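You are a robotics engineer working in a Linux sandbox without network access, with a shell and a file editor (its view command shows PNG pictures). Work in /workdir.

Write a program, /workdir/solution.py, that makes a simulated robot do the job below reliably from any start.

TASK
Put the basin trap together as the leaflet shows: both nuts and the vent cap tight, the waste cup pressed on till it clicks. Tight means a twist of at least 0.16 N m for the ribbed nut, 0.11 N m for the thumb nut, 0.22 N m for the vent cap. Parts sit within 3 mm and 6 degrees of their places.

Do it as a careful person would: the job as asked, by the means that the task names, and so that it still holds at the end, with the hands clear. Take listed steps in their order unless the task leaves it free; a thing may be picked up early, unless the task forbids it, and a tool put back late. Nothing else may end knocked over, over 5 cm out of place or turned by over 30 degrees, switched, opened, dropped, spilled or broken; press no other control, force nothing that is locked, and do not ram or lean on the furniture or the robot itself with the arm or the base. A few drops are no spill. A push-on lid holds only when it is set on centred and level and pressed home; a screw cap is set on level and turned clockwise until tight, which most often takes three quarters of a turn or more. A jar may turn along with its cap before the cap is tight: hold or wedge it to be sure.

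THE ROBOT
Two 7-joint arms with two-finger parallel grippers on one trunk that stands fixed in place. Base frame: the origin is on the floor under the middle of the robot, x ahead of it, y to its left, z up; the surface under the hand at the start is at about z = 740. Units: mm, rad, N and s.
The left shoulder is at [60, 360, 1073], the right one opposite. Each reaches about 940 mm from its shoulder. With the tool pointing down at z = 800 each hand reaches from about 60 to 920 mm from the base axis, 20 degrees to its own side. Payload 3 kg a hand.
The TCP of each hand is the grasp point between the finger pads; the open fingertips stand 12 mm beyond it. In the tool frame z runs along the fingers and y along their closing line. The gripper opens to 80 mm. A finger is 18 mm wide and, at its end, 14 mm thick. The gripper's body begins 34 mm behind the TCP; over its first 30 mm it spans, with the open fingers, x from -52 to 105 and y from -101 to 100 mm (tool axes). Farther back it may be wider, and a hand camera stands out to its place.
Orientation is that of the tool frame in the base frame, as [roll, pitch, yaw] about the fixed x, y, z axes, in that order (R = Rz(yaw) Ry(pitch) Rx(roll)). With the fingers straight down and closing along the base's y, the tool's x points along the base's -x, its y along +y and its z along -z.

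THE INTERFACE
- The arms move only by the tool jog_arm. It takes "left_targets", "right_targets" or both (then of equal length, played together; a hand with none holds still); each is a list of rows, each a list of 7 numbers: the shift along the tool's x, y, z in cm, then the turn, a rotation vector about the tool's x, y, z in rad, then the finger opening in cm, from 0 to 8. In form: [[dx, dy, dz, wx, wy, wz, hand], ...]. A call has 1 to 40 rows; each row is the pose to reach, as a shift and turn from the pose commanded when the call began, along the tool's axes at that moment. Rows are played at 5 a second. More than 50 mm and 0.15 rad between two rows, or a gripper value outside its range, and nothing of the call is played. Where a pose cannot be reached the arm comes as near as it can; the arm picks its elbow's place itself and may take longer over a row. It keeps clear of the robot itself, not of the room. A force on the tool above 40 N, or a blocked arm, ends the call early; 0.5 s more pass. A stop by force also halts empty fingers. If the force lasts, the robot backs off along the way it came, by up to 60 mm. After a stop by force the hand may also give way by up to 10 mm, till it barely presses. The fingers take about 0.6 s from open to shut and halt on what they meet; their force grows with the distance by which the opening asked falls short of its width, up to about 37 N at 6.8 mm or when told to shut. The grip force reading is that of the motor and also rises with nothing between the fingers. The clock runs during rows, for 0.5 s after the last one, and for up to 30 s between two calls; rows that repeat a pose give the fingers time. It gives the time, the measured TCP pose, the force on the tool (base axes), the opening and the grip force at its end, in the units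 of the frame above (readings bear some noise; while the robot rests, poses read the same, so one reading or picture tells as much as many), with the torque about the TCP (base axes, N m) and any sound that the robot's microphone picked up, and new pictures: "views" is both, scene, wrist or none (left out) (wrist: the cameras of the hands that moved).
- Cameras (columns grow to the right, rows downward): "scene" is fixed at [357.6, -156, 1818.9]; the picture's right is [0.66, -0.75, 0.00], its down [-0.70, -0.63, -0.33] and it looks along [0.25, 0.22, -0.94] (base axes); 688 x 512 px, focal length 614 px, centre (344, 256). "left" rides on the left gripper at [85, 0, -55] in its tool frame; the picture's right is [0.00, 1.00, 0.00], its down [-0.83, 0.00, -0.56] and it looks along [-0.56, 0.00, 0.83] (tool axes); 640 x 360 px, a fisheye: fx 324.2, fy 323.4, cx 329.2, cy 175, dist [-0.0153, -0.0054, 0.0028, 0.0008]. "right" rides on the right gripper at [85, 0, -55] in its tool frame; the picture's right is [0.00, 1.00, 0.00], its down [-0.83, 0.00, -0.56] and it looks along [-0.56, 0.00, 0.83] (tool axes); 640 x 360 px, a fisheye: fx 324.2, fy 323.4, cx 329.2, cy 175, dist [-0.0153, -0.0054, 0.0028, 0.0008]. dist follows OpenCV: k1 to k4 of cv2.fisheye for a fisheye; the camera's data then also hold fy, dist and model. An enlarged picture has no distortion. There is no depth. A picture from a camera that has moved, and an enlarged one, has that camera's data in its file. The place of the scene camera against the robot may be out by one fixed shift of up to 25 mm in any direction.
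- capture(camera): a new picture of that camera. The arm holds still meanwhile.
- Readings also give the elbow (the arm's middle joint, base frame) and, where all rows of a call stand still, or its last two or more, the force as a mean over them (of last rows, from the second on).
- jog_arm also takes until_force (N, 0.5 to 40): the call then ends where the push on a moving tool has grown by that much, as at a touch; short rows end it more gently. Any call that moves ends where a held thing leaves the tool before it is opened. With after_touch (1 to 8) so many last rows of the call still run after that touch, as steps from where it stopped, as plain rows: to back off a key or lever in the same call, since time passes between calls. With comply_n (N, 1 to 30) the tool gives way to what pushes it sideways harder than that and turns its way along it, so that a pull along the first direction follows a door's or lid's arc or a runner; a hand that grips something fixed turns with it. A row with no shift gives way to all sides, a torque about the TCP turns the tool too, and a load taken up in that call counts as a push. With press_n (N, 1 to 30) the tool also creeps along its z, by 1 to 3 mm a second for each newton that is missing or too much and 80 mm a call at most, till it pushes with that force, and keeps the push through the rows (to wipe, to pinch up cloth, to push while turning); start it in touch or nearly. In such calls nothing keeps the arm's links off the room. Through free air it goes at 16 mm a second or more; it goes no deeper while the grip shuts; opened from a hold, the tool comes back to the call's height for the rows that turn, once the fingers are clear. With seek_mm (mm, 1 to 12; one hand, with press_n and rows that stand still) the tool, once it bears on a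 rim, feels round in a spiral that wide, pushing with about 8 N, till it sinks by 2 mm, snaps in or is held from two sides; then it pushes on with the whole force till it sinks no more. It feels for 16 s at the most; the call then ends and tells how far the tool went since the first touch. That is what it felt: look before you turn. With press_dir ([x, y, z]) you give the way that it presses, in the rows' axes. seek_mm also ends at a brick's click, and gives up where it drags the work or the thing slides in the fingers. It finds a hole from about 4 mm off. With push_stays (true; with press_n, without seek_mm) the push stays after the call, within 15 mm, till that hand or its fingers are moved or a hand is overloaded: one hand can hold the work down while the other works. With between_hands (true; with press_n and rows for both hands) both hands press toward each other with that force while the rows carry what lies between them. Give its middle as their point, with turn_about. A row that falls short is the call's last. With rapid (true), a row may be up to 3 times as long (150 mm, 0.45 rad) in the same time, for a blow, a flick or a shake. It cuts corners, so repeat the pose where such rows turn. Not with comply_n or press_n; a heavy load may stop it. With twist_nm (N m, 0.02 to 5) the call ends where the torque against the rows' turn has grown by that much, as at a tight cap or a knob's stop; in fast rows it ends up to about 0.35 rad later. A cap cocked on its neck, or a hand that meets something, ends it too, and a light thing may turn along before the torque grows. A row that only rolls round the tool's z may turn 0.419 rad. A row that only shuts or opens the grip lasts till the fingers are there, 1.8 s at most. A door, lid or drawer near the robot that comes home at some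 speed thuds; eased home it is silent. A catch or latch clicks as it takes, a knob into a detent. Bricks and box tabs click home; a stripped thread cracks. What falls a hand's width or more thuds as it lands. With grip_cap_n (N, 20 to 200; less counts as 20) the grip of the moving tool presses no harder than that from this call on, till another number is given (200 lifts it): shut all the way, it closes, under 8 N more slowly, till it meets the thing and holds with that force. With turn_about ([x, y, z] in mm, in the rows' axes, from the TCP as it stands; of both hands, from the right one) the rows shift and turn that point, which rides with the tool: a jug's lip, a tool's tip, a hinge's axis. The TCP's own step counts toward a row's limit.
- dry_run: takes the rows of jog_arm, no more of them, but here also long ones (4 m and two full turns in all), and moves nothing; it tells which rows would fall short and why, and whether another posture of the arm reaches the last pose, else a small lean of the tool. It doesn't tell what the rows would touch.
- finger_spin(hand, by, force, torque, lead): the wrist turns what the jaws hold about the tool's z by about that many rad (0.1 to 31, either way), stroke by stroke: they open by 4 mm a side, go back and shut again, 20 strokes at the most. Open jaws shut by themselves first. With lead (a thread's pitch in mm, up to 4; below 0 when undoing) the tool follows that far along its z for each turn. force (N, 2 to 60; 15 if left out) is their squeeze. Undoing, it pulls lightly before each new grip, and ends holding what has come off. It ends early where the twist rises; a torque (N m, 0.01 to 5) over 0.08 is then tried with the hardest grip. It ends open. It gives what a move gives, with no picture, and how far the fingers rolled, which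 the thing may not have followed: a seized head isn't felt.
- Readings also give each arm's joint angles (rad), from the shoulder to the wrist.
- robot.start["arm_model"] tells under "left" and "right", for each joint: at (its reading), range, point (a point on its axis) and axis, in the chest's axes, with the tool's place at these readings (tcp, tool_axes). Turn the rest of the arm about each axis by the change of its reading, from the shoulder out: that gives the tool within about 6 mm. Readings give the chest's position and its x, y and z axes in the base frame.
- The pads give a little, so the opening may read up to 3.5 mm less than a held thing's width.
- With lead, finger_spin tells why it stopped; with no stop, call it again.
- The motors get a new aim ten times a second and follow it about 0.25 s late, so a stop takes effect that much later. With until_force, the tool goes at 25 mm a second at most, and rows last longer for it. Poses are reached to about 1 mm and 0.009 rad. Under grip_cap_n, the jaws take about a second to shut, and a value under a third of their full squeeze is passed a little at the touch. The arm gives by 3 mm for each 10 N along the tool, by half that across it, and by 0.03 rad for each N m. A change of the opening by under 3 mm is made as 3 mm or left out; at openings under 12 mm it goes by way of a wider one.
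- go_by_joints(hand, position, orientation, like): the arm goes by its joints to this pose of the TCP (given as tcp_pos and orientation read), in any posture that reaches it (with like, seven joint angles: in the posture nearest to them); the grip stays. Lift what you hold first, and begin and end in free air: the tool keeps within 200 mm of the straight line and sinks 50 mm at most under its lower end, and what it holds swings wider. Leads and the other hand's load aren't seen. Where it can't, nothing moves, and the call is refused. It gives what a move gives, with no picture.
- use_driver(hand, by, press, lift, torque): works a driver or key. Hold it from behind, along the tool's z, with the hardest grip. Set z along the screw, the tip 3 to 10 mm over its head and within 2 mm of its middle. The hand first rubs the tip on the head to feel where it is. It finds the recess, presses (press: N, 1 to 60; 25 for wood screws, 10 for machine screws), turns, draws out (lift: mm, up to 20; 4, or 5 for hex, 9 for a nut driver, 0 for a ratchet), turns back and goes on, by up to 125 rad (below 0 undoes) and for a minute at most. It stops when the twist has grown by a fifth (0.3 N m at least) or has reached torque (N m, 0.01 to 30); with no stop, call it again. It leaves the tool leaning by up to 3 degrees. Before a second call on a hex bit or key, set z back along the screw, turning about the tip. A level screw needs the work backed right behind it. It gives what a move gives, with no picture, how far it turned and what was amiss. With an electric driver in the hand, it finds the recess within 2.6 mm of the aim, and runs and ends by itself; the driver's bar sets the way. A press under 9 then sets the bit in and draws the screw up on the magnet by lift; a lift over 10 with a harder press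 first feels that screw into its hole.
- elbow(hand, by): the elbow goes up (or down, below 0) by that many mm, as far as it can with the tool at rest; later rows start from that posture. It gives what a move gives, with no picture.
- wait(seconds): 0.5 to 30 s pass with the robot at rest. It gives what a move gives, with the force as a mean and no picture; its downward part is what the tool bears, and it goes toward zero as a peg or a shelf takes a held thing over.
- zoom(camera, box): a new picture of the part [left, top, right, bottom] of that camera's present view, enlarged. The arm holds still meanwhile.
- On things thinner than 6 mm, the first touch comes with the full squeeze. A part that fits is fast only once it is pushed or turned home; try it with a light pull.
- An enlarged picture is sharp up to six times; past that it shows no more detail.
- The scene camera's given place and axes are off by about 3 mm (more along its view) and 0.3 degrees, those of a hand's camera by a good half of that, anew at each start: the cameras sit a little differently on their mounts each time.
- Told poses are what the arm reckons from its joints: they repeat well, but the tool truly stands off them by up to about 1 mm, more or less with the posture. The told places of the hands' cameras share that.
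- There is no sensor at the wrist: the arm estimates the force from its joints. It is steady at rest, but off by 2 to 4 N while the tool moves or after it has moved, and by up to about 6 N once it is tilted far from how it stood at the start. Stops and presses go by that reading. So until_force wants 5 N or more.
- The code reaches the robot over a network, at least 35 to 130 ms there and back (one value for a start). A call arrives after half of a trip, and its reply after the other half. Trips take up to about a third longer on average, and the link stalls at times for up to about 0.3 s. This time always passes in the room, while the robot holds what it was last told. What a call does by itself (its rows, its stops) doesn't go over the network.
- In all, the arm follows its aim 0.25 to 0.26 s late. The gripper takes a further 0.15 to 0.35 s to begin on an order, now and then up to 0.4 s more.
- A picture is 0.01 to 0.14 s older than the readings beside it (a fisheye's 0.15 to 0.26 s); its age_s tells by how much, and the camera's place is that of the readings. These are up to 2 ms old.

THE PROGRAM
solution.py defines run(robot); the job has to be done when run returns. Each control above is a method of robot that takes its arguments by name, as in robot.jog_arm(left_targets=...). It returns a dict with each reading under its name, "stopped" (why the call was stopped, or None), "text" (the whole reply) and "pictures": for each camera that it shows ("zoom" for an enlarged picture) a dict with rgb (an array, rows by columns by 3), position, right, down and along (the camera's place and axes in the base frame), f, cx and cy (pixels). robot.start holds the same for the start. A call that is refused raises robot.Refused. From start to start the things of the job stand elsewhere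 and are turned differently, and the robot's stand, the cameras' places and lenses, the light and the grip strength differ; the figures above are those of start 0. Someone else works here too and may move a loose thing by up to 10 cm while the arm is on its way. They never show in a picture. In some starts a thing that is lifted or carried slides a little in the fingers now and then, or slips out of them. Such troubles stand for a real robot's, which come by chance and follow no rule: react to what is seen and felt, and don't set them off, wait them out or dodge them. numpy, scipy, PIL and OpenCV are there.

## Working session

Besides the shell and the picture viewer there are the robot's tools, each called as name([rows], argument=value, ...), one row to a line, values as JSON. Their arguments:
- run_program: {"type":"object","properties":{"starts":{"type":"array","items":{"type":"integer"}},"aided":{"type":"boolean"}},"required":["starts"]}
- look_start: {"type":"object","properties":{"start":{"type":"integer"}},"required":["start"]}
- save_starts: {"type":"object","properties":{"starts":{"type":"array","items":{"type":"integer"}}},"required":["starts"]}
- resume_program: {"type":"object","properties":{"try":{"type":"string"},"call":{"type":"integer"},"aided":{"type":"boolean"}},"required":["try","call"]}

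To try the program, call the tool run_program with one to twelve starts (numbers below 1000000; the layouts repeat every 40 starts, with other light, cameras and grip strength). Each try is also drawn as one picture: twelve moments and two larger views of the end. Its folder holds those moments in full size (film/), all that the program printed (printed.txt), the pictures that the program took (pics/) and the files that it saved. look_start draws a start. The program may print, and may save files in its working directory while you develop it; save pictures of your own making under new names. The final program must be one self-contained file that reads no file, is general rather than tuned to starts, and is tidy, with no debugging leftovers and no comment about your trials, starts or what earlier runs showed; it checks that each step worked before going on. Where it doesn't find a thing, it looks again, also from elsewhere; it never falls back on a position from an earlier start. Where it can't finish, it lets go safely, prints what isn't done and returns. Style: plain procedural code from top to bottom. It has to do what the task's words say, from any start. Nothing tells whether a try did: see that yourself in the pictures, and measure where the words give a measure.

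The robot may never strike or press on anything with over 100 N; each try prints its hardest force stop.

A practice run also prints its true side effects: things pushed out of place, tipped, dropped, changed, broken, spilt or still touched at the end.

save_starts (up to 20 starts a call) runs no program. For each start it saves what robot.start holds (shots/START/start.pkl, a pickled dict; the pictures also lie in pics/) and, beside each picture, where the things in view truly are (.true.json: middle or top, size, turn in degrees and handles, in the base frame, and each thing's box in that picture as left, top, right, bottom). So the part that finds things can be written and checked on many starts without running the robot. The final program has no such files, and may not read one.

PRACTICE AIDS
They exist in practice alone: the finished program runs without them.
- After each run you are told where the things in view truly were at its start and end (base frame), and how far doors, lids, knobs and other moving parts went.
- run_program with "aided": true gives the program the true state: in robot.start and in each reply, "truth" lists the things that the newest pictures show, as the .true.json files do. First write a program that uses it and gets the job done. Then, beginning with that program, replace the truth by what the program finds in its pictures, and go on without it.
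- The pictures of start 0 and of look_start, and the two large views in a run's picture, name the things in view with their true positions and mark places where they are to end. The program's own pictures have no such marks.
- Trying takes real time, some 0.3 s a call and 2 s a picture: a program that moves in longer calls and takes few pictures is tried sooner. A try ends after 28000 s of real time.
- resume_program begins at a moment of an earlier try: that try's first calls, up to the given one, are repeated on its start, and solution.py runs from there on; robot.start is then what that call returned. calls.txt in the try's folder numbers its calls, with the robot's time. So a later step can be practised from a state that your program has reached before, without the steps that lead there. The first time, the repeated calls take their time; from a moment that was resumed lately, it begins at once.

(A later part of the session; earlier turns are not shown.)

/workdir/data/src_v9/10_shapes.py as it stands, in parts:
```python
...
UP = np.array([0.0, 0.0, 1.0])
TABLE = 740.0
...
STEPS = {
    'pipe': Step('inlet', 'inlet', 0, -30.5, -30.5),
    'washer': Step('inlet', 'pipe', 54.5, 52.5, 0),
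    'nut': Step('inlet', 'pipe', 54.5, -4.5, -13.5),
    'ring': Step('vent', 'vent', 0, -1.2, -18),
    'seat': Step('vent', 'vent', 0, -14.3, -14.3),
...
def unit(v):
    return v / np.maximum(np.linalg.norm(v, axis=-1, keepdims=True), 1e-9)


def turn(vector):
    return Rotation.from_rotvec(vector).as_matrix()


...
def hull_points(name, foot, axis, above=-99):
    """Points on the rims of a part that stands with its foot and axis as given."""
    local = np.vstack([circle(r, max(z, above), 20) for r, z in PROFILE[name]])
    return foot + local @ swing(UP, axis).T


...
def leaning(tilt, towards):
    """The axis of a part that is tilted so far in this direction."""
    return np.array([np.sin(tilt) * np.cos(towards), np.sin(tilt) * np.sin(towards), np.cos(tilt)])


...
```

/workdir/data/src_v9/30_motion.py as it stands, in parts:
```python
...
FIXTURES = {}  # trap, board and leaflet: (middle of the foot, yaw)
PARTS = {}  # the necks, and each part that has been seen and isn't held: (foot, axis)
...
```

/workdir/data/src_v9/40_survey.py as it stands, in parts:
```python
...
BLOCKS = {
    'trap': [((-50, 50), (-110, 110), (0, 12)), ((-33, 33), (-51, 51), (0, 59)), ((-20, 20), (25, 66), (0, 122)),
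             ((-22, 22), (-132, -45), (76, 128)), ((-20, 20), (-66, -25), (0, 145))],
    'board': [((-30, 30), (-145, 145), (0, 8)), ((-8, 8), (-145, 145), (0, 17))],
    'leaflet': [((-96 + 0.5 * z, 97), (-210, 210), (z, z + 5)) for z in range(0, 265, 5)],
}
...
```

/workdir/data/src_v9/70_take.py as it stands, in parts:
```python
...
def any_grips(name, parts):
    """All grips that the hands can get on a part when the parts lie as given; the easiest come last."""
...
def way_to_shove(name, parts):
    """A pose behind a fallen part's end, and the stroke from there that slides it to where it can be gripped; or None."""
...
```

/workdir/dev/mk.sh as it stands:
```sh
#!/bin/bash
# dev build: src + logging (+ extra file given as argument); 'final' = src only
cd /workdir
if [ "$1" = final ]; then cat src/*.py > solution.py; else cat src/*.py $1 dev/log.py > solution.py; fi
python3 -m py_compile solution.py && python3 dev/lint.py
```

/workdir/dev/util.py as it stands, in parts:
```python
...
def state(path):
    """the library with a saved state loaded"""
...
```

```bash
cd /workdir; cat > dev/t_c106.py <<'E'
import sys; sys.path.insert(0,'dev')
import util,numpy as np
L=util.state('065_start106/state_108.pkl'); globals().update(L)
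PARTS['cup']=np.array([676.52, 278.74, 787.86]),unit(np.array([-0.52,-0.51,-0.69]))
print(list(PARTS), list(STEPS))
print('as is',len(any_grips('cup',PARTS)), way_to_shove('cup',PARTS) is not None)
for n in ('washer','ring','nut','seat','float','cap'): PARTS.pop(n,0)
G=any_grips('cup',PARTS); print('rings gone',len(G),[round(g.ease,1) for g in G[-5:]], way_to_shove('cup',PARTS) is not None)
# sweep of places along the board's far and near side
m,yaw=FIXTURES['board']; print(m,yaw, BLOCKS['board'])
import itertools
bad=0;n=0
for side in (1,-1):
  for az in range(0,360,30):
    axis=leaning(np.radians(133),np.radians(az)); pts=hull_points('cup',np.zeros(3),axis); foot=np.array([0,0,TABLE-pts[:,2].min()])
    low=pts[pts[:,2]+foot[2]<TABLE+9]; R=turn(UP*yaw); loc=low@R
    y=side*24-(loc[:,1].min() if side>0 else loc[:,1].max())
    f=np.r_[(m+R@[-60,y,0])[:2],foot[2]]; P=dict(PARTS,cup=(f,axis))
    g=any_grips('cup',P); s=None if g else way_to_shove('cup',P) is not None
    print(side,az,f.round(),len(g),s)
E
python3 dev/t_c106.py
```

```text
['washer', 'nut', 'ring', 'seat', 'float', 'cap', 'gasket', 'thumb', 'cover', 'inlet', 'vent', 'pipe', 'strainer', 'cup'] ['pipe', 'washer', 'nut', 'ring', 'seat', 'float', 'cap', 'cup', 'gasket', 'strainer', 'thumb', 'cover']
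as is 0 False
rings gone 22 [np.float64(20.6), np.float64(20.7), np.float64(20.9), np.float64(21.0), np.float64(21.2)] False
[606. 200. 740.] 0.0 [((-30, 30), (-145, 145), (0, 8)), ((-8, 8), (-145, 145), (0, 17))]
1 0 [546. 244. 788.] 52 None
1 30 [546. 234. 788.] 31 None
1 60 [546. 223. 788.] 23 None
1 90 [546. 217. 788.] 13 None
1 120 [546. 223. 788.] 39 None
1 150 [546. 234. 788.] 67 None
1 180 [546. 244. 788.] 78 None
1 210 [546. 251. 788.] 85 None
1 240 [546. 268. 788.] 76 None
1 270 [546. 275. 788.] 13 None
1 300 [546. 268. 788.] 13 None
1 330 [546. 251. 788.] 27 None
-1 0 [546. 156. 788.] 59 None
-1 30 [546. 149. 788.] 23 None
-1 60 [546. 132. 788.] 4 None
-1 90 [546. 125. 788.] 0 True
-1 120 [546. 132. 788.] 12 None
-1 150 [546. 149. 788.] 78 None
-1 180 [546. 156. 788.] 79 None
-1 210 [546. 166. 788.] 80 None
-1 240 [546. 177. 788.] 51 None
-1 270 [546. 183. 788.] 0 True
-1 300 [546. 177. 788.] 0 False
-1 330 [546. 166. 788.] 14 None
```

```bash
cd /workdir; dev/mk.sh final; cp solution.py data/final_v9.py; wc -l solution.py; dev/mk.sh
```

```text
unused: []
longest line 125
1964 solution.py
unused: []
longest line 125
```

run_program(starts=[220,221,222,223,224,225,226,227,228,229,684,691], aided=true)

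```text
start 220: the program ran to its end; ended at 1050 s after 332 calls; force stops 0; side effects: none; picture: runs/066_start220/film.png
truly, at the start (base frame, mm): inlet pipe middle [602.0, 58.0, 782.0], turned 36.0 degrees; blue washer middle [787.0, 182.0, 761.0], turned -93.0 degrees; red ring middle [799.0, 421.0, 759.0], turned -93.0 degrees; valve seat middle [588.0, -212.0, 752.0], turned 22.0 degrees; valve float middle [544.0, -391.0, 756.0], turned -34.0 degrees; black gasket middle [791.0, 259.0, 760.0], turned -93.0 degrees; strainer middle [795.0, 344.0, 762.0], turned -93.0 degrees; drain cover middle [741.0, -307.0, 751.0], turned 49.0 degrees; ribbed nut middle [531.0, 38.0, 753.0], turned -19.0 degrees; vent cap middle [582.0, -81.0, 761.0], turned -71.0 degrees; waste cup middle [612.0, 279.0, 774.0], turned -29.0 degrees; thumb nut middle [720.0, -227.0, 746.0], turned 153.0 degrees
truly, at the end (base frame, mm): inlet pipe middle [739.0, 15.0, 877.0], turned -30.0 degrees; blue washer middle [740.0, 15.0, 869.0], turned -175.0 degrees; red ring middle [739.0, -75.0, 870.0], turned -151.0 degrees; valve seat middle [740.0, -75.0, 883.0], turned 28.0 degrees; black gasket middle [739.0, 17.0, 943.0], turned -112.0 degrees; strainer middle [739.0, 15.0, 952.0], turned -119.0 degrees; drain cover middle [739.0, 14.0, 969.0], turned 74.0 degrees; ribbed nut middle [740.0, 15.0, 864.0], turned -9.0 degrees; vent cap middle [740.0, -75.0, 893.0], turned -78.0 degrees; waste cup middle [739.0, 15.0, 934.0], turned -49.0 degrees; thumb nut middle [739.0, 15.0, 963.0], turned -178.0 degrees
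The trap is put together.

start 221: the program ran to its end; ended at 1046 s after 338 calls; force stops 0; side effects: none; picture: runs/066_start221/film.png
truly, at the start (base frame, mm): inlet pipe middle [535.0, -135.0, 782.0], turned -79.0 degrees; blue washer middle [762.0, 32.0, 761.0], turned -86.0 degrees; red ring middle [747.0, 272.0, 759.0], turned -86.0 degrees; valve seat middle [697.0, -255.0, 752.0], turned -53.0 degrees; valve float middle [586.0, -307.0, 756.0], turned -43.0 degrees; black gasket middle [757.0, 110.0, 760.0], turned -86.0 degrees; strainer middle [752.0, 195.0, 762.0], turned -86.0 degrees; drain cover middle [438.0, -453.0, 751.0], turned -141.0 degrees; ribbed nut middle [523.0, 298.0, 753.0], turned -14.0 degrees; vent cap middle [514.0, -229.0, 761.0], turned -41.0 degrees; waste cup middle [579.0, 44.0, 774.0], turned 169.0 degrees; thumb nut middle [437.0, -173.0, 746.0], turned -166.0 degrees; ribbed board middle [754.0, 150.0, 748.0], turned -86.0 degrees; leaflet middle [906.0, -255.0, 873.0], turned -81.0 degrees
truly, at the end (base frame, mm): inlet pipe middle [640.0, -85.0, 877.0], turned -155.0 degrees; blue washer middle [640.0, -85.0, 869.0], turned 166.0 degrees; red ring middle [640.0, -175.0, 870.0], turned -67.0 degrees; valve seat middle [639.0, -175.0, 883.0], turned -167.0 degrees; valve float middle [639.0, -175.0, 891.0], turned 4.0 degrees; black gasket middle [641.0, -84.0, 943.0], turned -102.0 degrees; strainer middle [641.0, -84.0, 951.0], turned -110.0 degrees; drain cover middle [640.0, -85.0, 969.0], turned -101.0 degrees; ribbed nut middle [640.0, -85.0, 864.0], turned -40.0 degrees; vent cap middle [640.0, -175.0, 893.0], turned -23.0 degrees; waste cup middle [640.0, -85.0, 934.0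], turned 163.0 degrees; thumb nut middle [640.0, -85.0, 963.0], turned -171.0 degrees
The trap is put together.

start 222: the program ran to its end; ended at 1000 s after 261 calls; force stops 0; side effects: none; picture: runs/066_start222/film.png
truly, at the start (base frame, mm): inlet pipe middle [593.0, 44.0, 782.0], turned 128.0 degrees; blue washer middle [879.0, 157.0, 761.0], turned -63.0 degrees; red ring middle [771.0, 371.0, 759.0], turned -63.0 degrees; valve seat middle [645.0, 157.0, 752.0], turned 150.0 degrees; valve float middle [463.0, -74.0, 756.0], turned 45.0 degrees; black gasket middle [844.0, 227.0, 760.0], turned -63.0 degrees; strainer middle [805.0, 303.0, 762.0], turned -63.0 degrees; drain cover middle [565.0, -83.0, 751.0], turned -60.0 degrees; ribbed nut middle [517.0, 368.0, 753.0], turned 62.0 degrees; vent cap middle [615.0, -437.0, 761.0], turned 100.0 degrees; waste cup middle [641.0, 292.0, 774.0], turned 136.0 degrees; thumb nut middle [516.0, -238.0, 746.0], turned 7.0 degrees
truly, at the end (base frame, mm): inlet pipe middle [690.0, 15.0, 877.0], turned 119.0 degrees; blue washer middle [717.0, 47.0, 756.0], turned -49.0 degrees; red ring middle [771.0, 371.0, 759.0], turned -63.0 degrees; valve seat middle [645.0, 157.0, 752.0], turned 150.0 degrees; valve float middle [463.0, -74.0, 756.0], turned 45.0 degrees; black gasket middle [844.0, 227.0, 760.0], turned -63.0 degrees; strainer middle [805.0, 303.0, 762.0], turned -63.0 degrees; drain cover middle [565.0, -83.0, 751.0], turned -60.0 degrees; ribbed nut middle [517.0, 368.0, 753.0], turned 62.0 degrees; vent cap middle [615.0, -437.0, 761.0], turned 100.0 degrees; waste cup middle [641.0, 292.0, 774.0], turned 136.0 degrees; thumb nut middle [516.0, -238.0,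 746.0], turned 7.0 degrees
Trouble: the blue washer slipped out of the fingers.
Trouble: no hand gets at the blue washer.
Trouble: no hand gets at the blue washer.
Trouble: no hand gets at the blue washer.
Trouble: no hand gets at the blue washer.
Trouble: no hand gets at the blue washer.
Trouble: no hand gets at the blue washer.
Trouble: no hand gets at the blue washer.
Trouble: no hand gets at the blue washer.
Trouble: no hand gets at the blue washer.
Trouble: no hand gets at the blue washer.
Not mounted: blue washer, ribbed nut, red ring, valve seat, valve float, vent cap, waste cup, black gasket, strainer, thumb nut, drain cover

start 223: the program ran to its end; ended at 1104 s after 352 calls; force stops 0; side effects: none; picture: runs/066_start223/film.png
truly, at the start (base frame, mm): inlet pipe middle [576.0, -58.0, 782.0], turned -3.0 degrees; blue washer middle [833.0, 71.0, 761.0], turned -78.0 degrees; red ring middle [784.0, 306.0, 759.0], turned -78.0 degrees; valve seat middle [608.0, -537.0, 752.0], turned -6.0 degrees; valve float middle [471.0, -264.0, 756.0], turned 127.0 degrees; black gasket middle [817.0, 147.0, 760.0], turned -78.0 degrees; strainer middle [800.0, 230.0, 762.0], turned -78.0 degrees; drain cover middle [499.0, -190.0, 751.0], turned 172.0 degrees; ribbed nut middle [624.0, 256.0, 753.0], turned -104.0 degrees; vent cap middle [577.0, -211.0, 761.0], turned -170.0 degrees; waste cup middle [638.0, 154.0, 774.0], turned 60.0 degrees; thumb nut middle [671.0, 64.0, 746.0], turned -77.0 degrees
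truly, at the end (base frame, mm): inlet pipe middle [691.0, -35.0, 877.0], turned -29.0 degrees; blue washer middle [691.0, -35.0, 869.0], turned -128.0 degrees; red ring middle [690.0, -125.0, 870.0], turned -75.0 degrees; valve seat middle [690.0, -125.0, 883.0], turned 31.0 degrees; valve float middle [690.0, -126.0, 891.0], turned 134.0 degrees; black gasket middle [691.0, -35.0, 943.0], turned -138.0 degrees; strainer middle [691.0, -36.0, 951.0], turned -100.0 degrees; drain cover middle [690.0, -35.0, 969.0], turned 178.0 degrees; ribbed nut middle [690.0, -35.0, 864.0], turned -123.0 degrees; vent cap middle [690.0, -125.0, 893.0], turned -146.0 degrees; waste cup middle [691.0, -35.0, 934.0], turned 49.0 degrees; thumb nut middle [691.0, -35.0, 963.0], turned -106.0 degrees
Trouble: the ribbed nut is not where it should be.
The trap is put together.

start 224: the program ran to its end; ended at 1195 s after 391 calls; force stops 0; side effects: none; picture: runs/066_start224/film.png
truly, at the start (base frame, mm): inlet pipe middle [536.0, 319.0, 782.0], turned -24.0 degrees; blue washer middle [705.0, 293.0, 761.0], turned -98.0 degrees; red ring middle [737.0, 531.0, 759.0], turned -98.0 degrees; valve seat middle [510.0, 13.0, 752.0], turned -85.0 degrees; valve float middle [464.0, -68.0, 756.0], turned -133.0 degrees; black gasket middle [715.0, 371.0, 760.0], turned -98.0 degrees; strainer middle [727.0, 455.0, 762.0], turned -98.0 degrees; drain cover middle [511.0, -274.0, 751.0], turned 72.0 degrees; ribbed nut middle [447.0, 24.0, 753.0], turned -103.0 degrees; vent cap middle [717.0, -320.0, 761.0], turned -55.0 degrees; waste cup middle [503.0, 180.0, 774.0], turned -109.0 degrees; thumb nut middle [596.0, -219.0, 746.0], turned 36.0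 degrees
truly, at the end (base frame, mm): inlet pipe middle [640.0, 115.0, 877.0], turned 92.0 degrees; red ring middle [641.0, 26.0, 870.0], turned -121.0 degrees; valve seat middle [640.0, 25.0, 883.0], turned -123.0 degrees; valve float middle [640.0, 25.0, 891.0], turned -114.0 degrees; black gasket middle [641.0, 115.0, 943.0], turned -122.0 degrees; strainer middle [641.0, 115.0, 951.0], turned -129.0 degrees; drain cover middle [641.0, 114.0, 969.0], turned 100.0 degrees; ribbed nut middle [640.0, 115.0, 864.0], turned -113.0 degrees; vent cap middle [640.0, 25.0, 894.0], turned -21.0 degrees; waste cup middle [640.0, 115.0, 934.0], turned -112.0 degrees; thumb nut middle [640.0, 115.0, 963.0], turned 39.0 degrees
Trouble: the blue washer is not where it should be.
Trouble: the red ring slipped out of the fingers.
Trouble: the vent cap is not where it should be.
Trouble: the black gasket is not where it should be.
The trap is put together.

start 225: the program ran to its end; ended at 1075 s after 333 calls; force stops 0; side effects: none; picture: runs/066_start225/film.png
truly, at the start (base frame, mm): inlet pipe middle [532.0, 75.0, 782.0], turned 80.0 degrees; blue washer middle [675.0, 241.0, 761.0], turned -98.0 degrees; red ring middle [707.0, 479.0, 759.0], turned -98.0 degrees; valve seat middle [606.0, -178.0, 752.0], turned 42.0 degrees; valve float middle [585.0, 57.0, 756.0], turned 9.0 degrees; black gasket middle [685.0, 318.0, 760.0], turned -98.0 degrees; strainer middle [697.0, 402.0, 762.0], turned -98.0 degrees; drain cover middle [521.0, 141.0, 751.0], turned 93.0 degrees; ribbed nut middle [584.0, 217.0, 753.0], turned -177.0 degrees; vent cap middle [685.0, -154.0, 761.0], turned 117.0 degrees; waste cup middle [589.0, 512.0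, 774.0], turned -97.0 degrees; thumb nut middle [632.0, -75.0, 746.0], turned 81.0 degrees; ribbed board middle [691.0, 358.0, 748.0], turned -98.0 degrees
truly, at the end (base frame, mm): inlet pipe middle [689.0, 115.0, 877.0], turned 71.0 degrees; blue washer middle [690.0, 115.0, 869.0], turned -121.0 degrees; red ring middle [690.0, 25.0, 870.0], turned -136.0 degrees; valve seat middle [690.0, 25.0, 883.0], turned 56.0 degrees; valve float middle [690.0, 25.0, 891.0], turned -40.0 degrees; black gasket middle [690.0, 115.0, 943.0], turned -125.0 degrees; strainer middle [690.0, 115.0, 952.0], turned -123.0 degrees; drain cover middle [689.0, 115.0, 969.0], turned 97.0 degrees; ribbed nut middle [690.0, 115.0, 864.0], turned -180.0 degrees; vent cap middle [690.0, 25.0, 893.0], turned 127.0 degrees; waste cup middle [689.0, 115.0, 934.0], turned -135.0 degrees; thumb nut middle [689.0, 115.0, 963.0], turned 120.0 degrees
The trap is put together.

start 226: the program ran to its end; ended at 1143 s after 378 calls; force stops 0; side effects: none; picture: runs/066_start226/film.png
truly, at the start (base frame, mm): inlet pipe middle [467.0, 91.0, 782.0], turned 91.0 degrees; blue washer middle [608.0, 80.0, 761.0], turned -90.0 degrees; red ring middle [609.0, 320.0, 759.0], turned -90.0 degrees; valve seat middle [691.0, -87.0, 752.0], turned 27.0 degrees; valve float middle [451.0, -4.0, 756.0], turned -12.0 degrees; black gasket middle [609.0, 158.0, 760.0], turned -90.0 degrees; strainer middle [609.0, 243.0, 762.0], turned -90.0 degrees; drain cover middle [682.0, -355.0, 751.0], turned 0.0 degrees; ribbed nut middle [450.0, 348.0, 753.0], turned 171.0 degrees; vent cap middle [420.0, -364.0, 761.0], turned 104.0 degrees; waste cup middle [715.0,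 176.0, 774.0], turned -99.0 degrees; thumb nut middle [520.0, -237.0, 746.0], turned -59.0 degrees; ribbed board middle [609.0, 198.0, 748.0], turned -90.0 degrees; leaflet middle [900.0, -193.0, 873.0], turned -102.0 degrees
truly, at the end (base frame, mm): inlet pipe middle [590.0, -35.0, 877.0], turned -100.0 degrees; blue washer middle [590.0, -35.0, 869.0], turned -118.0 degrees; red ring middle [590.0, -125.0, 870.0], turned -130.0 degrees; valve seat middle [590.0, -124.0, 883.0], turned -68.0 degrees; valve float middle [590.0, -123.0, 891.0], turned -27.0 degrees; black gasket middle [591.0, -35.0, 943.0], turned -111.0 degrees; strainer middle [591.0, -35.0, 952.0], turned -116.0 degrees; drain cover middle [590.0, -34.0, 969.0], turned 30.0 degrees; ribbed nut middle [590.0, -35.0, 864.0], turned 137.0 degrees; vent cap middle [590.0, -125.0, 893.0], turned 125.0 degrees; waste cup middle [590.0, -35.0, 934.0], turned -121.0 degrees; thumb nut middle [590.0, -35.0, 963.0], turned -23.0 degrees
Trouble: the blue washer is not where it should be.
The trap is put together.

start 227: the program ran to its end; ended at 1042 s after 337 calls; force stops 0; side effects: none; picture: runs/066_start227/film.png
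truly, at the start (base frame, mm): inlet pipe middle [811.0, 193.0, 782.0], turned -23.0 degrees; blue washer middle [646.0, 166.0, 761.0], turned -92.0 degrees; red ring middle [654.0, 405.0, 759.0], turned -92.0 degrees; valve seat middle [582.0, -204.0, 752.0], turned -51.0 degrees; valve float middle [640.0, -451.0, 756.0], turned 126.0 degrees; black gasket middle [649.0, 244.0, 760.0], turned -92.0 degrees; strainer middle [652.0, 328.0, 762.0], turned -92.0 degrees; drain cover middle [515.0, -334.0, 751.0], turned 156.0 degrees; ribbed nut middle [550.0, 108.0, 753.0], turned 130.0 degrees; vent cap middle [744.0, -352.0, 761.0], turned -79.0 degrees; waste cup middle [550.0, 218.0, 774.0], turned 164.0 degrees; thumb nut middle [686.0, -251.0, 746.0], turned -171.0 degrees; ribbed board middle [650.0, 284.0, 748.0], turned -92.0 degrees
truly, at the end (base frame, mm): inlet pipe middle [640.0, 15.0, 877.0], turned -63.0 degrees; blue washer middle [640.0, 15.0, 869.0], turned -95.0 degrees; red ring middle [641.0, -75.0, 870.0], turned -133.0 degrees; valve seat middle [640.0, -75.0, 883.0], turned -64.0 degrees; valve float middle [640.0, -75.0, 891.0], turned 161.0 degrees; black gasket middle [641.0, 15.0, 943.0], turned -114.0 degrees; strainer middle [640.0, 15.0, 951.0], turned -120.0 degrees; drain cover middle [641.0, 14.0, 969.0], turned -175.0 degrees; ribbed nut middle [640.0, 15.0, 864.0], turned 130.0 degrees; vent cap middle [640.0, -75.0, 893.0], turned -56.0 degrees; waste cup middle [640.0, 15.0, 934.0], turned 150.0 degrees; thumb nut middle [640.0, 15.0, 963.0], turned -178.0 degrees
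Trouble: the red ring is not where it should be.
The trap is put together.

start 228: the program ran to its end; ended at 1197 s after 390 calls; force stops 0; side effects: none; picture: runs/066_start228/film.png
truly, at the start (base frame, mm): inlet pipe middle [480.0, 120.0, 782.0], turned 115.0 degrees; blue washer middle [649.0, 295.0, 761.0], turned -80.0 degrees; red ring middle [607.0, 531.0, 759.0], turned -80.0 degrees; valve seat middle [724.0, -193.0, 752.0], turned 55.0 degrees; valve float middle [428.0, -346.0, 756.0], turned -159.0 degrees; black gasket middle [636.0, 372.0, 760.0], turned -80.0 degrees; strainer middle [621.0, 455.0, 762.0], turned -80.0 degrees; drain cover middle [521.0, -240.0, 751.0], turned -166.0 degrees; ribbed nut middle [789.0, 572.0, 753.0], turned -134.0 degrees; vent cap middle [511.0, 25.0, 761.0], turned -27.0 degrees; waste cup middle [758.0, 267.0, 774.0], turned 175.0 degrees; thumb nut middle [581.0, -87.0, 746.0], turned -134.0 degrees; ribbed board middle [629.0, 411.0, 748.0], turned -80.0 degrees; leaflet middle [946.0, -50.0, 873.0], turned -101.0 degrees
truly, at the end (base frame, mm): inlet pipe middle [640.0, 115.0, 877.0], turned 102.0 degrees; red ring middle [641.0, 26.0, 870.0], turned -126.0 degrees; black gasket middle [640.0, 115.0, 943.0], turned -67.0 degrees; strainer middle [640.0, 115.0, 951.0], turned -113.0 degrees; drain cover middle [639.0, 115.0, 969.0], turned -141.0 degrees; ribbed nut middle [640.0, 115.0, 864.0], turned -173.0 degrees; vent cap middle [640.0, 25.0, 893.0], turned -178.0 degrees; waste cup middle [640.0, 115.0, 934.0], turned 160.0 degrees; thumb nut middle [640.0, 115.0, 963.0], turned -162.0 degrees
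Trouble: the valve float slipped out of the fingers.
Trouble: the black gasket slipped out of the fingers.
The trap is put together.

start 229: the program ran to its end; ended at 1141 s after 363 calls; force stops 0; side effects: none; picture: runs/066_start229/film.png
truly, at the start (base frame, mm): inlet pipe middle [698.0, -136.0, 782.0], turned 13.0 degrees; blue washer middle [686.0, 82.0, 761.0], turned -87.0 degrees; red ring middle [673.0, 322.0, 759.0], turned -87.0 degrees; valve seat middle [498.0, -302.0, 752.0], turned -95.0 degrees; valve float middle [423.0, -295.0, 756.0], turned 55.0 degrees; black gasket middle [682.0, 160.0, 760.0], turned -87.0 degrees; strainer middle [677.0, 245.0, 762.0], turned -87.0 degrees; drain cover middle [677.0, -217.0, 751.0], turned 76.0 degrees; ribbed nut middle [495.0, 310.0, 753.0], turned 1.0 degrees; vent cap middle [638.0, -434.0, 761.0], turned -60.0 degrees; waste cup middle [593.0, 405.0, 774.0], turned 106.0 degrees; thumb nut middle [575.0, -246.0, 746.0], turned 14.0 degrees; ribbed board middle [680.0, 200.0, 748.0], turned -87.0 degrees
truly, at the end (base frame, mm): inlet pipe middle [590.0, -34.0, 877.0], turned -30.0 degrees; blue washer middle [590.0, -34.0, 869.0], turned -97.0 degrees; red ring middle [591.0, -125.0, 870.0], turned -125.0 degrees; valve seat middle [591.0, -125.0, 883.0], turned -78.0 degrees; valve float middle [590.0, -125.0, 891.0], turned 69.0 degrees; black gasket middle [590.0, -35.0, 943.0], turned -111.0 degrees; strainer middle [590.0, -35.0, 951.0], turned -115.0 degrees; drain cover middle [590.0, -34.0, 969.0], turned -25.0 degrees; ribbed nut middle [590.0, -35.0, 864.0], turned -29.0 degrees; vent cap middle [590.0, -125.0, 894.0], turned -32.0 degrees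; waste cup middle [590.0, -34.0, 934.0], turned 64.0 degrees
Trouble: the thumb nut is not where it should be.
Trouble: the blue washer is not where it should be.
The trap is put together.

start 684: the program ran to its end; ended at 636 s after 145 calls; force stops 0; side effects: none; picture: runs/066_start684/film.png
truly, at the start (base frame, mm): inlet pipe middle [706.0, 130.0, 782.0], turned -123.0 degrees; blue washer middle [740.0, 213.0, 761.0], turned -70.0 degrees; red ring middle [659.0, 438.0, 759.0], turned -70.0 degrees; valve seat middle [611.0, -194.0, 752.0], turned 180.0 degrees; valve float middle [558.0, -59.0, 756.0], turned 3.0 degrees; black gasket middle [714.0, 286.0, 760.0], turned -70.0 degrees; strainer middle [685.0, 366.0, 762.0], turned -70.0 degrees; drain cover middle [748.0, -412.0, 751.0], turned 162.0 degrees; ribbed nut middle [491.0, -75.0, 753.0], turned 37.0 degrees; vent cap middle [684.0, -222.0, 761.0], turned 8.0 degrees; waste cup middle [503.0, 132.0, 774.0], turned -60.0 degrees; thumb nut middle [612.0, -482.0, 746.0], turned -58.0 degrees; ribbed board middle [700.0, 324.0, 748.0], turned -70.0 degrees
truly, at the end (base frame, mm): inlet pipe middle [690.0, 15.0, 877.0], turned -25.0 degrees; blue washer middle [690.0, 15.0, 869.0], turned -89.0 degrees; red ring middle [659.0, 438.0, 759.0], turned -70.0 degrees; valve seat middle [611.0, -194.0, 752.0], turned 180.0 degrees; valve float middle [558.0, -59.0, 756.0], turned 3.0 degrees; black gasket middle [714.0, 286.0, 760.0], turned -70.0 degrees; strainer middle [685.0, 366.0, 762.0], turned -70.0 degrees; drain cover middle [748.0, -412.0, 751.0], turned 162.0 degrees; ribbed nut middle [690.0, 15.0, 868.0], turned 156.0 degrees; vent cap middle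 [684.0, -222.0, 761.0], turned 8.0 degrees; waste cup middle [503.0, 132.0, 774.0], turned -60.0 degrees; thumb nut middle [612.0, -482.0, 746.0], turned -58.0 degrees; leaflet middle [1008.0, -109.0, 873.0], turned -105.0 degrees; ribbed board middle [700.0, 323.0, 748.0], turned -70.0 degrees
Trouble: the ribbed nut is not where it should be.
Trouble: the right hand did not get through: out of reach.
Trouble: the right hand did not get through: out of reach.
Trouble: the right hand did not get through: out of reach.
Trouble: the right hand did not get through: out of reach.
Trouble: the right hand did not get through: out of reach.
Trouble: the right hand did not get through: out of reach.
Trouble: the right hand did not get through: out of reach.
Trouble: the right hand did not get through: out of reach.
Trouble: the right hand did not get through: out of reach.
Not mounted: ribbed nut, red ring, valve seat, valve float, vent cap, waste cup, black gasket, strainer, thumb nut, drain cover

start 691: the program ran to its end; ended at 189 s after 76 calls; force stops 0; side effects: none; picture: runs/066_start691/film.png
truly, at the start (base frame, mm): inlet pipe middle [477.0, 97.0, 782.0], turned 162.0 degrees; blue washer middle [642.0, 287.0, 761.0], turned -81.0 degrees; red ring middle [605.0, 525.0, 759.0], turned -81.0 degrees; valve seat middle [586.0, -154.0, 752.0], turned -58.0 degrees; valve float middle [475.0, -352.0, 756.0], turned -26.0 degrees; black gasket middle [630.0, 364.0, 760.0], turned -81.0 degrees; strainer middle [617.0, 448.0, 762.0], turned -81.0 degrees; drain cover middle [420.0, -106.0, 751.0], turned -7.0 degrees; ribbed nut middle [817.0, 461.0, 753.0], turned 84.0 degrees; vent cap middle [538.0, -76.0, 761.0], turned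 -173.0 degrees; waste cup middle [469.0, 467.0, 774.0], turned -5.0 degrees; thumb nut middle [526.0, -230.0, 746.0], turned 77.0 degrees; ribbed board middle [624.0, 404.0, 748.0], turned -81.0 degrees; leaflet middle [837.0, -59.0, 873.0], turned -92.0 degrees
truly, at the end (base frame, mm): inlet pipe middle [477.0, 97.0, 782.0], turned 162.0 degrees; blue washer middle [642.0, 287.0, 761.0], turned -81.0 degrees; red ring middle [605.0, 525.0, 759.0], turned -81.0 degrees; valve seat middle [586.0, -154.0, 752.0], turned -58.0 degrees; valve float middle [475.0, -352.0, 756.0], turned -26.0 degrees; black gasket middle [630.0, 364.0, 760.0], turned -81.0 degrees; strainer middle [617.0, 448.0, 762.0], turned -81.0 degrees; drain cover middle [420.0, -106.0, 751.0], turned -7.0 degrees; ribbed nut middle [817.0, 461.0, 753.0], turned 84.0 degrees; vent cap middle [510.0, -132.0, 761.0], turned -157.0 degrees; waste cup middle [469.0, 467.0, 774.0], turned -5.0 degrees; thumb nut middle [526.0, -230.0, 746.0], turned 77.0 degrees
Trouble: the right hand did not get through: out of reach.
Trouble: the right hand did not get through: out of reach.
Trouble: the right hand did not get through: out of reach.
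Trouble: the right hand did not get through: out of reach.
Trouble: the right hand did not get through: out of reach.
Trouble: the right hand did not get through: out of reach.
Trouble: the right hand did not get through: out of reach.
Trouble: the right hand did not get through: out of reach.
Trouble: the right hand did not get through: out of reach.
Trouble: the right hand did not get through: out of reach.
Not mounted: inlet pipe, blue washer, ribbed nut, red ring, valve seat, valve float, vent cap, waste cup, black gasket, strainer, thumb nut, drain cover
```

```bash
cd /workdir; sed -n '/^def ease/,$p' src/50_reach.py
```

```text
def ease(hand, ats, axes, tool, field, floor, least_spare=4.0):
    """How well the arm stands at each of these tool poses; below 0 it can't, or it comes too near something."""
    (joints, leeway), spare = elbow_up(hand, ats, axes), within_reach(hand, ats, axes)[1]
    kept = room(arm_points(hand, joints, tool), field, floor)
    twist = np.abs(heading(hand, ats, axes) - easy_yaw(hand, ats))
    merit = 10 + np.sqrt(np.clip(kept, 0, 15)) * 2 + np.sqrt(np.clip(spare, 0, 64)) - 0.4 * twist ** 2
    apart = np.linalg.norm((ats - resting_pose(other_hand(hand))[0])[:, :2], axis=1)
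    return np.where((kept >= 3) & (spare > least_spare) & (leeway > 0.03) & (twist < 2.55) & (apart > 200), merit, -1)


Pose = namedtuple('Pose', 'hand at axes ease')


def easiest(poses):
    """The easiest of these poses; None if the arm can take none of them."""
    return max((pose for pose in poses if pose.ease >= 0), key=lambda pose: pose.ease, default=None)


def poses_over(hand, at, tool, field, floor, least_spare, aside=0.0):
    """The choices of holding the tool straight down at a place, or so far from it along the tool's y, all round."""
    frames = np.array([tool_axes(easy_yaw(hand, at) + yaw) for yaw in np.linspace(-2.2, 2.2, 23)])
    ats = at + aside * frames[..., 1]
    return [Pose(hand, *choice) for choice in zip(ats, frames, ease(hand, ats, frames, tool, field, floor, least_spare))]


def go_by_joints(robot, hand, at, axes, joints):
    """Takes a hand to a pose in the posture nearest to these joint angles. Tells whether the robot found a way."""
    position, orientation = (at - ARMS[hand]['bias']).tolist(), Rotation.from_matrix(axes).as_euler('xyz').tolist()
    try:
        note(robot.go_by_joints(hand=hand, position=position, orientation=orientation, like=joints.tolist()))
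    except robot.Refused:
        return False
    return True


def raise_elbow(robot, hand):
    """The elbow drifts sideways as the wrist turns. This brings it back up, where it is clear of the room."""
    joints = ARMS[hand]['joints']
    shoulder, elbow, wrist = chain(hand, joints[None])[0][0, [0, 3, 5]]
    drift = angle_between(unit(np.cross(wrist - shoulder, elbow - shoulder)), unit(np.cross(wrist - shoulder, UP)))
    if drift > 0.3 and joints[3] > STRAIGHT:
        note(robot.elbow(hand=hand, by=200))


def bend_elbow(robot, hand):
    """An arm that is stretched past straight doesn't find back by itself. This bends it and draws the hand in a little."""
    arm = ARMS[hand]
    if arm['joints'][3] < STRAIGHT:
        at, seed = arm['at'] + 25 * unit(arm['shoulder'] - arm['at']) + UP * 10, arm['joints'].copy()
        seed[3] = 2 * STRAIGHT
        go_by_joints(robot, hand, at, arm['axes'], solve_joints(hand, at[None], arm['axes'][None], seed[None])[0][0])


def park(robot, hand):
    """Takes a hand up and to its own side, with the arm in its usual posture."""
    at, axes = resting_pose(hand)
    joints = elbow_up(hand, at[None], axes[None])[0][0]
    if np.linalg.norm(ARMS[hand]['at'] - at) > 70:
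        pass_over(robot, hand, at, axes)
        if np.abs(ARMS[hand]['joints'] - joints).max() > 0.25:
            go_by_joints(robot, hand, at, axes, joints)


def travel(robot, hand, at, axes, opening=None):
    """Takes a hand to a pose, with the other one out of the way."""
    if 'steadies' not in ARMS[other_hand(hand)]:
        park(robot, other_hand(hand))
    pass_over(robot, hand, at, axes, opening)


def pass_over(robot, hand, at, axes, opening=None):
    """Takes a hand to a pose, or as near as it reaches, along a path that rises over whatever stands between.

    A part is carried no higher than need be."""
    arm = ARMS[hand]
    poses = [(arm['at'], arm['axes'])] + poses_between(hand, (arm['at'], arm['axes']), (at, axes), 25)
    ats, frames = (np.array(column) for column in zip(*poses))
    tool = np.vstack([tool_points(width, arm['holds']) for width in {arm['width'], opening or arm['width']}])
    if arm['holds']:
        ats[1:-1, 2] = ats[:, 2].min()
        tool = np.vstack([tool, arm['holds']['as taken']])
    points = arm_points(hand, elbow_up(hand, ats, frames)[0], tool)
    levels = ats[:, 2] + np.maximum(widened(heights(PARTS), 27)[cells_of(points)] + 15 - points[..., 2], 0).max(1)
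    index = np.arange(len(levels))
    levels = (levels - 36 * np.maximum(np.abs(index[:, None] - index) - 1, 0)).max(1)
    ats[:, 2] = np.minimum(np.maximum.accumulate(levels), np.maximum.accumulate(levels[::-1])[::-1])
    path = list(zip(within_reach(hand, ats, frames)[0], frames))
    at = within_reach(hand, at, axes)[0]
    stopped = ats[0, 2] > arm['at'][2] + 2 and move(robot, hand, *path[0])
    arm['opening'] = arm['opening'] if opening is None else opening
    path = [(arm['at'], arm['axes']), *path[1:]]
    rows = [pose for start, end in zip(path, path[1:]) for pose in poses_between(hand, start, end, 45)] + path[-1:]
    stopped = stopped or follow(robot, hand, rows + poses_between(hand, path[-1], (at, axes), 15) + [(at, axes)] * 3)
    if stopped:
        bend_elbow(robot, hand)
        raise Trouble(f'the {hand} hand did not get through: {stopped}')
    raise_elbow(robot, hand)
```

```bash
cd /workdir; grep -v -E "examine" runs/066_start691/log.txt | grep -B22 -A14 -m1 "TROUBLE" | cut -c1-330; echo ......; grep -v -E "examine" runs/066_start684/log.txt | grep -B12 -A22 -m1 "TROUBLE" | cut -c1-330
```

```text
[36 t96]   FIT 4 calibrate vent [588.14  26.47 885.45] d(tool) [ 0.1 -0.5 -0.4] tilt [ 0.5 -0.3] up 0 share 0.95 sup 46  
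[38 t101]   FIT 5 calibrate vent [591.21  27.33 885.36] d(tool) [-1.8 -3.  -0.4] tilt [0.1 0.2] up 0 share 0.97 sup 47  
[40 t106]   FIT 6 calibrate vent [591.8   24.13 885.3 ] d(tool) [-4.2 -0.7 -0.3] tilt [0.1 0. ] up 0 share 0.97 sup 42  
[40 t106]   -> [1.99 0.86 0.37]
[43 t115] raise_elbow<park elbow r [ 350.3 -429.4 1123.5] w 80.0 F [-0.9  0.5 -0.2] {'by': 200} ['right hand out of reach, approached as far as the arm can: row 1']
[45 t120]   FIT 7 measure_necks inlet [589.33 116.01 864.79] d(tool) [-0.5  1.2  0.2] tilt [0.1 0.1] up 0 share 0.91 sup 36  
[48 t124]   FIT 8 measure_necks vent [589.48  25.39 885.43] d(tool) [-0.9  1.3 -0.4] tilt [0.1 0. ] up 0 share 0.98 sup 42  
[52 t138]   FIT 9 measure_necks inlet [589.76 114.74 864.31] d(tool) [ 1.2 -0.5  0.7] tilt [-0.4  0.3] up 0 share 0.93 sup 46  
[52 t138] == bring cap
[54 t155] raise_elbow<travel elbow r [539.  -78.4 812.6] w 60.0 F [-1.1  0.3  1.3] {'by': 200} ['right hand out of reach, approached as far as the arm can: row 1']
[55 t155]   FIT 10 aim_at cap [538.22 -72.98 739.67] d(tool) [-0.3  2.6  0.7] tilt [-36.7  -0.2] up 0 share 1.00 sup 45 col 0.91  true [538.0, -76.0, 761.0] tilt 0
[56 t156] take<bring  r [536.3 -77.2 799.4] w 60.0 F [-1.  -0.8  1.5]  
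[57 t158] take<bring  r [536.7 -77.  777. ] w 60.0 F [-1.1 -0.6  1.3] {'until_force': 8} 
[58 t160] take<bring  r [537.3 -77.4 777.2] w 44.7 F [-0.9 -0.6  0.3]  
[59 t162] take<bring  r [536.7 -77.7 802.2] w 44.7 F [-1.1 -1.4  0.9]  
[62 t167] raise_elbow<travel elbow r [ 509.1 -134.   797.4] w 44.7 F [-0.9 -0.3 -0.6] {'by': 200} ['right hand out of reach, approached as far as the arm can: row 1']
[63 t169] put_down<bring  r [ 509.5 -133.8  777.2] w 44.7 F [-0.8 -0.5  0.4] {'until_force': 6} ['TOUCH']
[64 t172] let_go<put_down  r [ 509.6 -133.9  777.2] w 57.7 F [-0.8 -0.5 -0.1]  
[65 t173] let_go<put_down  r [ 509.4 -134.2  811.2] w 57.7 F [-1.2 -0.9  1.1]  
[65 t173]   -> True
[65 t173] == mount pipe
[67 t179] park<travel  r [ 431.5 -278.8  978.2] w 57.7 F [-0.8 -0.3  1.9]  ['right hand out of reach, approached as far as the arm can: row 10 (row 10: joint 6, 7 at its end (1 is at the shoulder); short by 19.0 mm and 0.052 rad)']
[67 t179] !! TROUBLE in mount the right hand did not get through: out of reach
[67 t179] == mount pipe
[68 t180] park<travel  r [ 431.7 -278.8  980.8] w 57.7 F [-0.5 -0.6  1.7]  ['right hand out of reach, approached as far as the arm can: row 1 (row 1: joint 6, 7 at its end (1 is at the shoulder); short by 12.0 mm and 0.0 rad)']
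[68 t180] !! TROUBLE in mount the right hand did not get through: out of reach
[68 t180] == mount pipe
[69 t181] park<travel  r [ 431.9 -278.8  983.1] w 57.7 F [-0.9 -1.2  1.2]  ['right hand out of reach, approached as far as the arm can: row 1 (row 1: joint 6, 7 at its end (1 is at the shoulder); short by 13.0 mm and 0.0 rad)']
[69 t181] !! TROUBLE in mount the right hand did not get through: out of reach
[69 t181] == mount pipe
[70 t182] park<travel  r [ 431.5 -278.8  985.4] w 57.7 F [-1. -1.  1.]  ['right hand out of reach, approached as far as the arm can: row 1 (row 1: joint 6, 7 at its end (1 is at the shoulder); short by 13.0 mm and 0.0 rad)']
[70 t182] !! TROUBLE in mount the right hand did not get through: out of reach
[70 t182] == mount pipe
[71 t184] park<travel  r [ 430.7 -279.2  988. ] w 57.7 F [-0.4  0.   0.8]  ['right hand out of reach, approached as far as the arm can: row 1 (row 1: joint 6, 7 at its end (1 is at the shoulder); short by 13.0 mm and 0.0 rad)']
[71 t184] !! TROUBLE in mount the right hand did not get through: out of reach
[71 t184] == mount pipe
[72 t185] park<travel  r [ 431.  -278.8  989.9] w 57.7 F [-0.4 -0.2  0.8]  ['right hand out of reach, approached as far as the arm can: row 1 (row 1: joint 6, 7 at its end (1 is at the shoulder); short by 13.0 mm and 0.0 rad)']
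......
[116 t289] screw_tight<finish  r [689.9  15.8 885.6] w 51.3 F [ 0.9 -1.2  0.5]  
[117 t352] spin<screw_tight finger_spin r [690.1  14.7 885.6] w 65.1 F [-1.   0.5 -0.6] {'by': 20, 'torque': 0.3} ['fingers rolled: 6.981', 'strokes: 8']
[118 t386] spin<screw_tight finger_spin r [690.1  14.7 885.6] w 51.0 F [-0.8  0.4 -0.5] {'by': 20, 'torque': 0.3} ['fingers rolled: 0.035', 'strokes: 5', 'stopped: the arm has no room for the strokes']
[119 t420] spin<screw_tight finger_spin r [690.1  14.7 885.7] w 51.0 F [-0.8  0.4 -0.6] {'by': 20, 'torque': 0.3} ['fingers rolled: 0.035', 'strokes: 5', 'stopped: the arm has no room for the strokes']
[120 t454] spin<screw_tight finger_spin r [690.1  14.6 885.7] w 51.0 F [-0.7  0.4 -0.5] {'by': 20, 'torque': 0.3} ['fingers rolled: 0.035', 'strokes: 5', 'stopped: the arm has no room for the strokes']
[121 t487] spin<screw_tight finger_spin r [690.1  14.6 885.7] w 51.0 F [-0.8  0.3 -0.7] {'by': 20, 'torque': 0.3} ['fingers rolled: 0.035', 'strokes: 5', 'stopped: the arm has no room for the strokes']
[122 t518] spin<screw_tight finger_spin r [690.1  14.6 885.7] w 51.0 F [-0.6  0.3 -0.6] {'by': 20, 'torque': 0.3} ['fingers rolled: 0.035', 'strokes: 5', 'stopped: the arm has no room for the strokes']
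[123 t551] spin<screw_tight finger_spin r [690.1  14.7 885.7] w 51.3 F [-0.8  0.4 -0.6] {'by': 20, 'torque': 0.3} ['fingers rolled: 0.035', 'strokes: 5', 'stopped: the arm has no room for the strokes']
[124 t584] spin<screw_tight finger_spin r [690.1  14.7 885.7] w 51.3 F [-0.8  0.4 -0.5] {'by': 20, 'torque': 0.3} ['fingers rolled: 0.035', 'strokes: 5', 'stopped: the arm has no room for the strokes']
[125 t617] spin<screw_tight finger_spin r [690.1  14.7 885.7] w 51.3 F [-0.7  0.5 -0.4] {'by': 20, 'torque': 0.3} ['fingers rolled: 0.035', 'strokes: 5', 'stopped: the arm has no room for the strokes']
[126 t618] screw_tight<finish  r [690.2  14.5 885.8] w 66.3 F [-0.2  0.6 -1. ]  
[127 t620] screw_tight<finish  r [688.4  16.5 932.4] w 66.3 F [ 0.6 -1.1 -0.7]  ['right hand out of reach, approached as far as the arm can: row 6 (row 6: joint 7 at its end (1 is at the shoulder); short by 8.0 mm and 0.0 rad)']
[127 t620] !! TROUBLE in mount the ribbed nut is not where it should be
[127 t620] == mount nut
[127 t620] == search nut
[129 t622] park<travel  r [688.3  15.8 947. ] w 66.3 F [ 0.2 -1.3  0. ]  ['right hand out of reach, approached as far as the arm can: row 1 (row 1: joint 7 at its end (1 is at the shoulder); short by 9.0 mm and 0.07 rad)']
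[129 t622] !! TROUBLE in search the right hand did not get through: out of reach
[129 t622] !! TROUBLE in mount the right hand did not get through: out of reach
[129 t622] == mount nut
[129 t622] == search nut
[131 t624] park<travel  r [687.6  15.6 952.8] w 66.3 F [-0.1 -0.4 -0.9]  ['right hand out of reach, approached as far as the arm can: row 1 (row 1: joint 7 at its end (1 is at the shoulder); short by 19.0 mm and 0.14 rad)']
[131 t624] !! TROUBLE in search the right hand did not get through: out of reach
[131 t624] !! TROUBLE in mount the right hand did not get through: out of reach
[131 t624] == mount nut
[131 t624] == search nut
[133 t626] park<travel  r [687.7  15.6 958. ] w 66.3 F [-0.8 -0.2 -0.8]  ['right hand out of reach, approached as far as the arm can: row 1 (row 1: joint 7 at its end (1 is at the shoulder); short by 19.0 mm and 0.14 rad)']
[133 t626] !! TROUBLE in search the right hand did not get through: out of reach
[133 t626] !! TROUBLE in mount the right hand did not get through: out of reach
[133 t626] == mount nut
[133 t626] == search nut
[135 t628] park<travel  r [687.8  14.7 963. ] w 66.3 F [-2.2 -1.  -0.8]  ['right hand out of reach, approached as far as the arm can: row 1 (row 1: joint 7 at its end (1 is at the shoulder); short by 18.0 mm and 0.14 rad)']
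[135 t628] !! TROUBLE in search the right hand did not get through: out of reach
[135 t628] !! TROUBLE in mount the right hand did not get through: out of reach
[135 t628] == mount nut
[135 t628] == search nut
```

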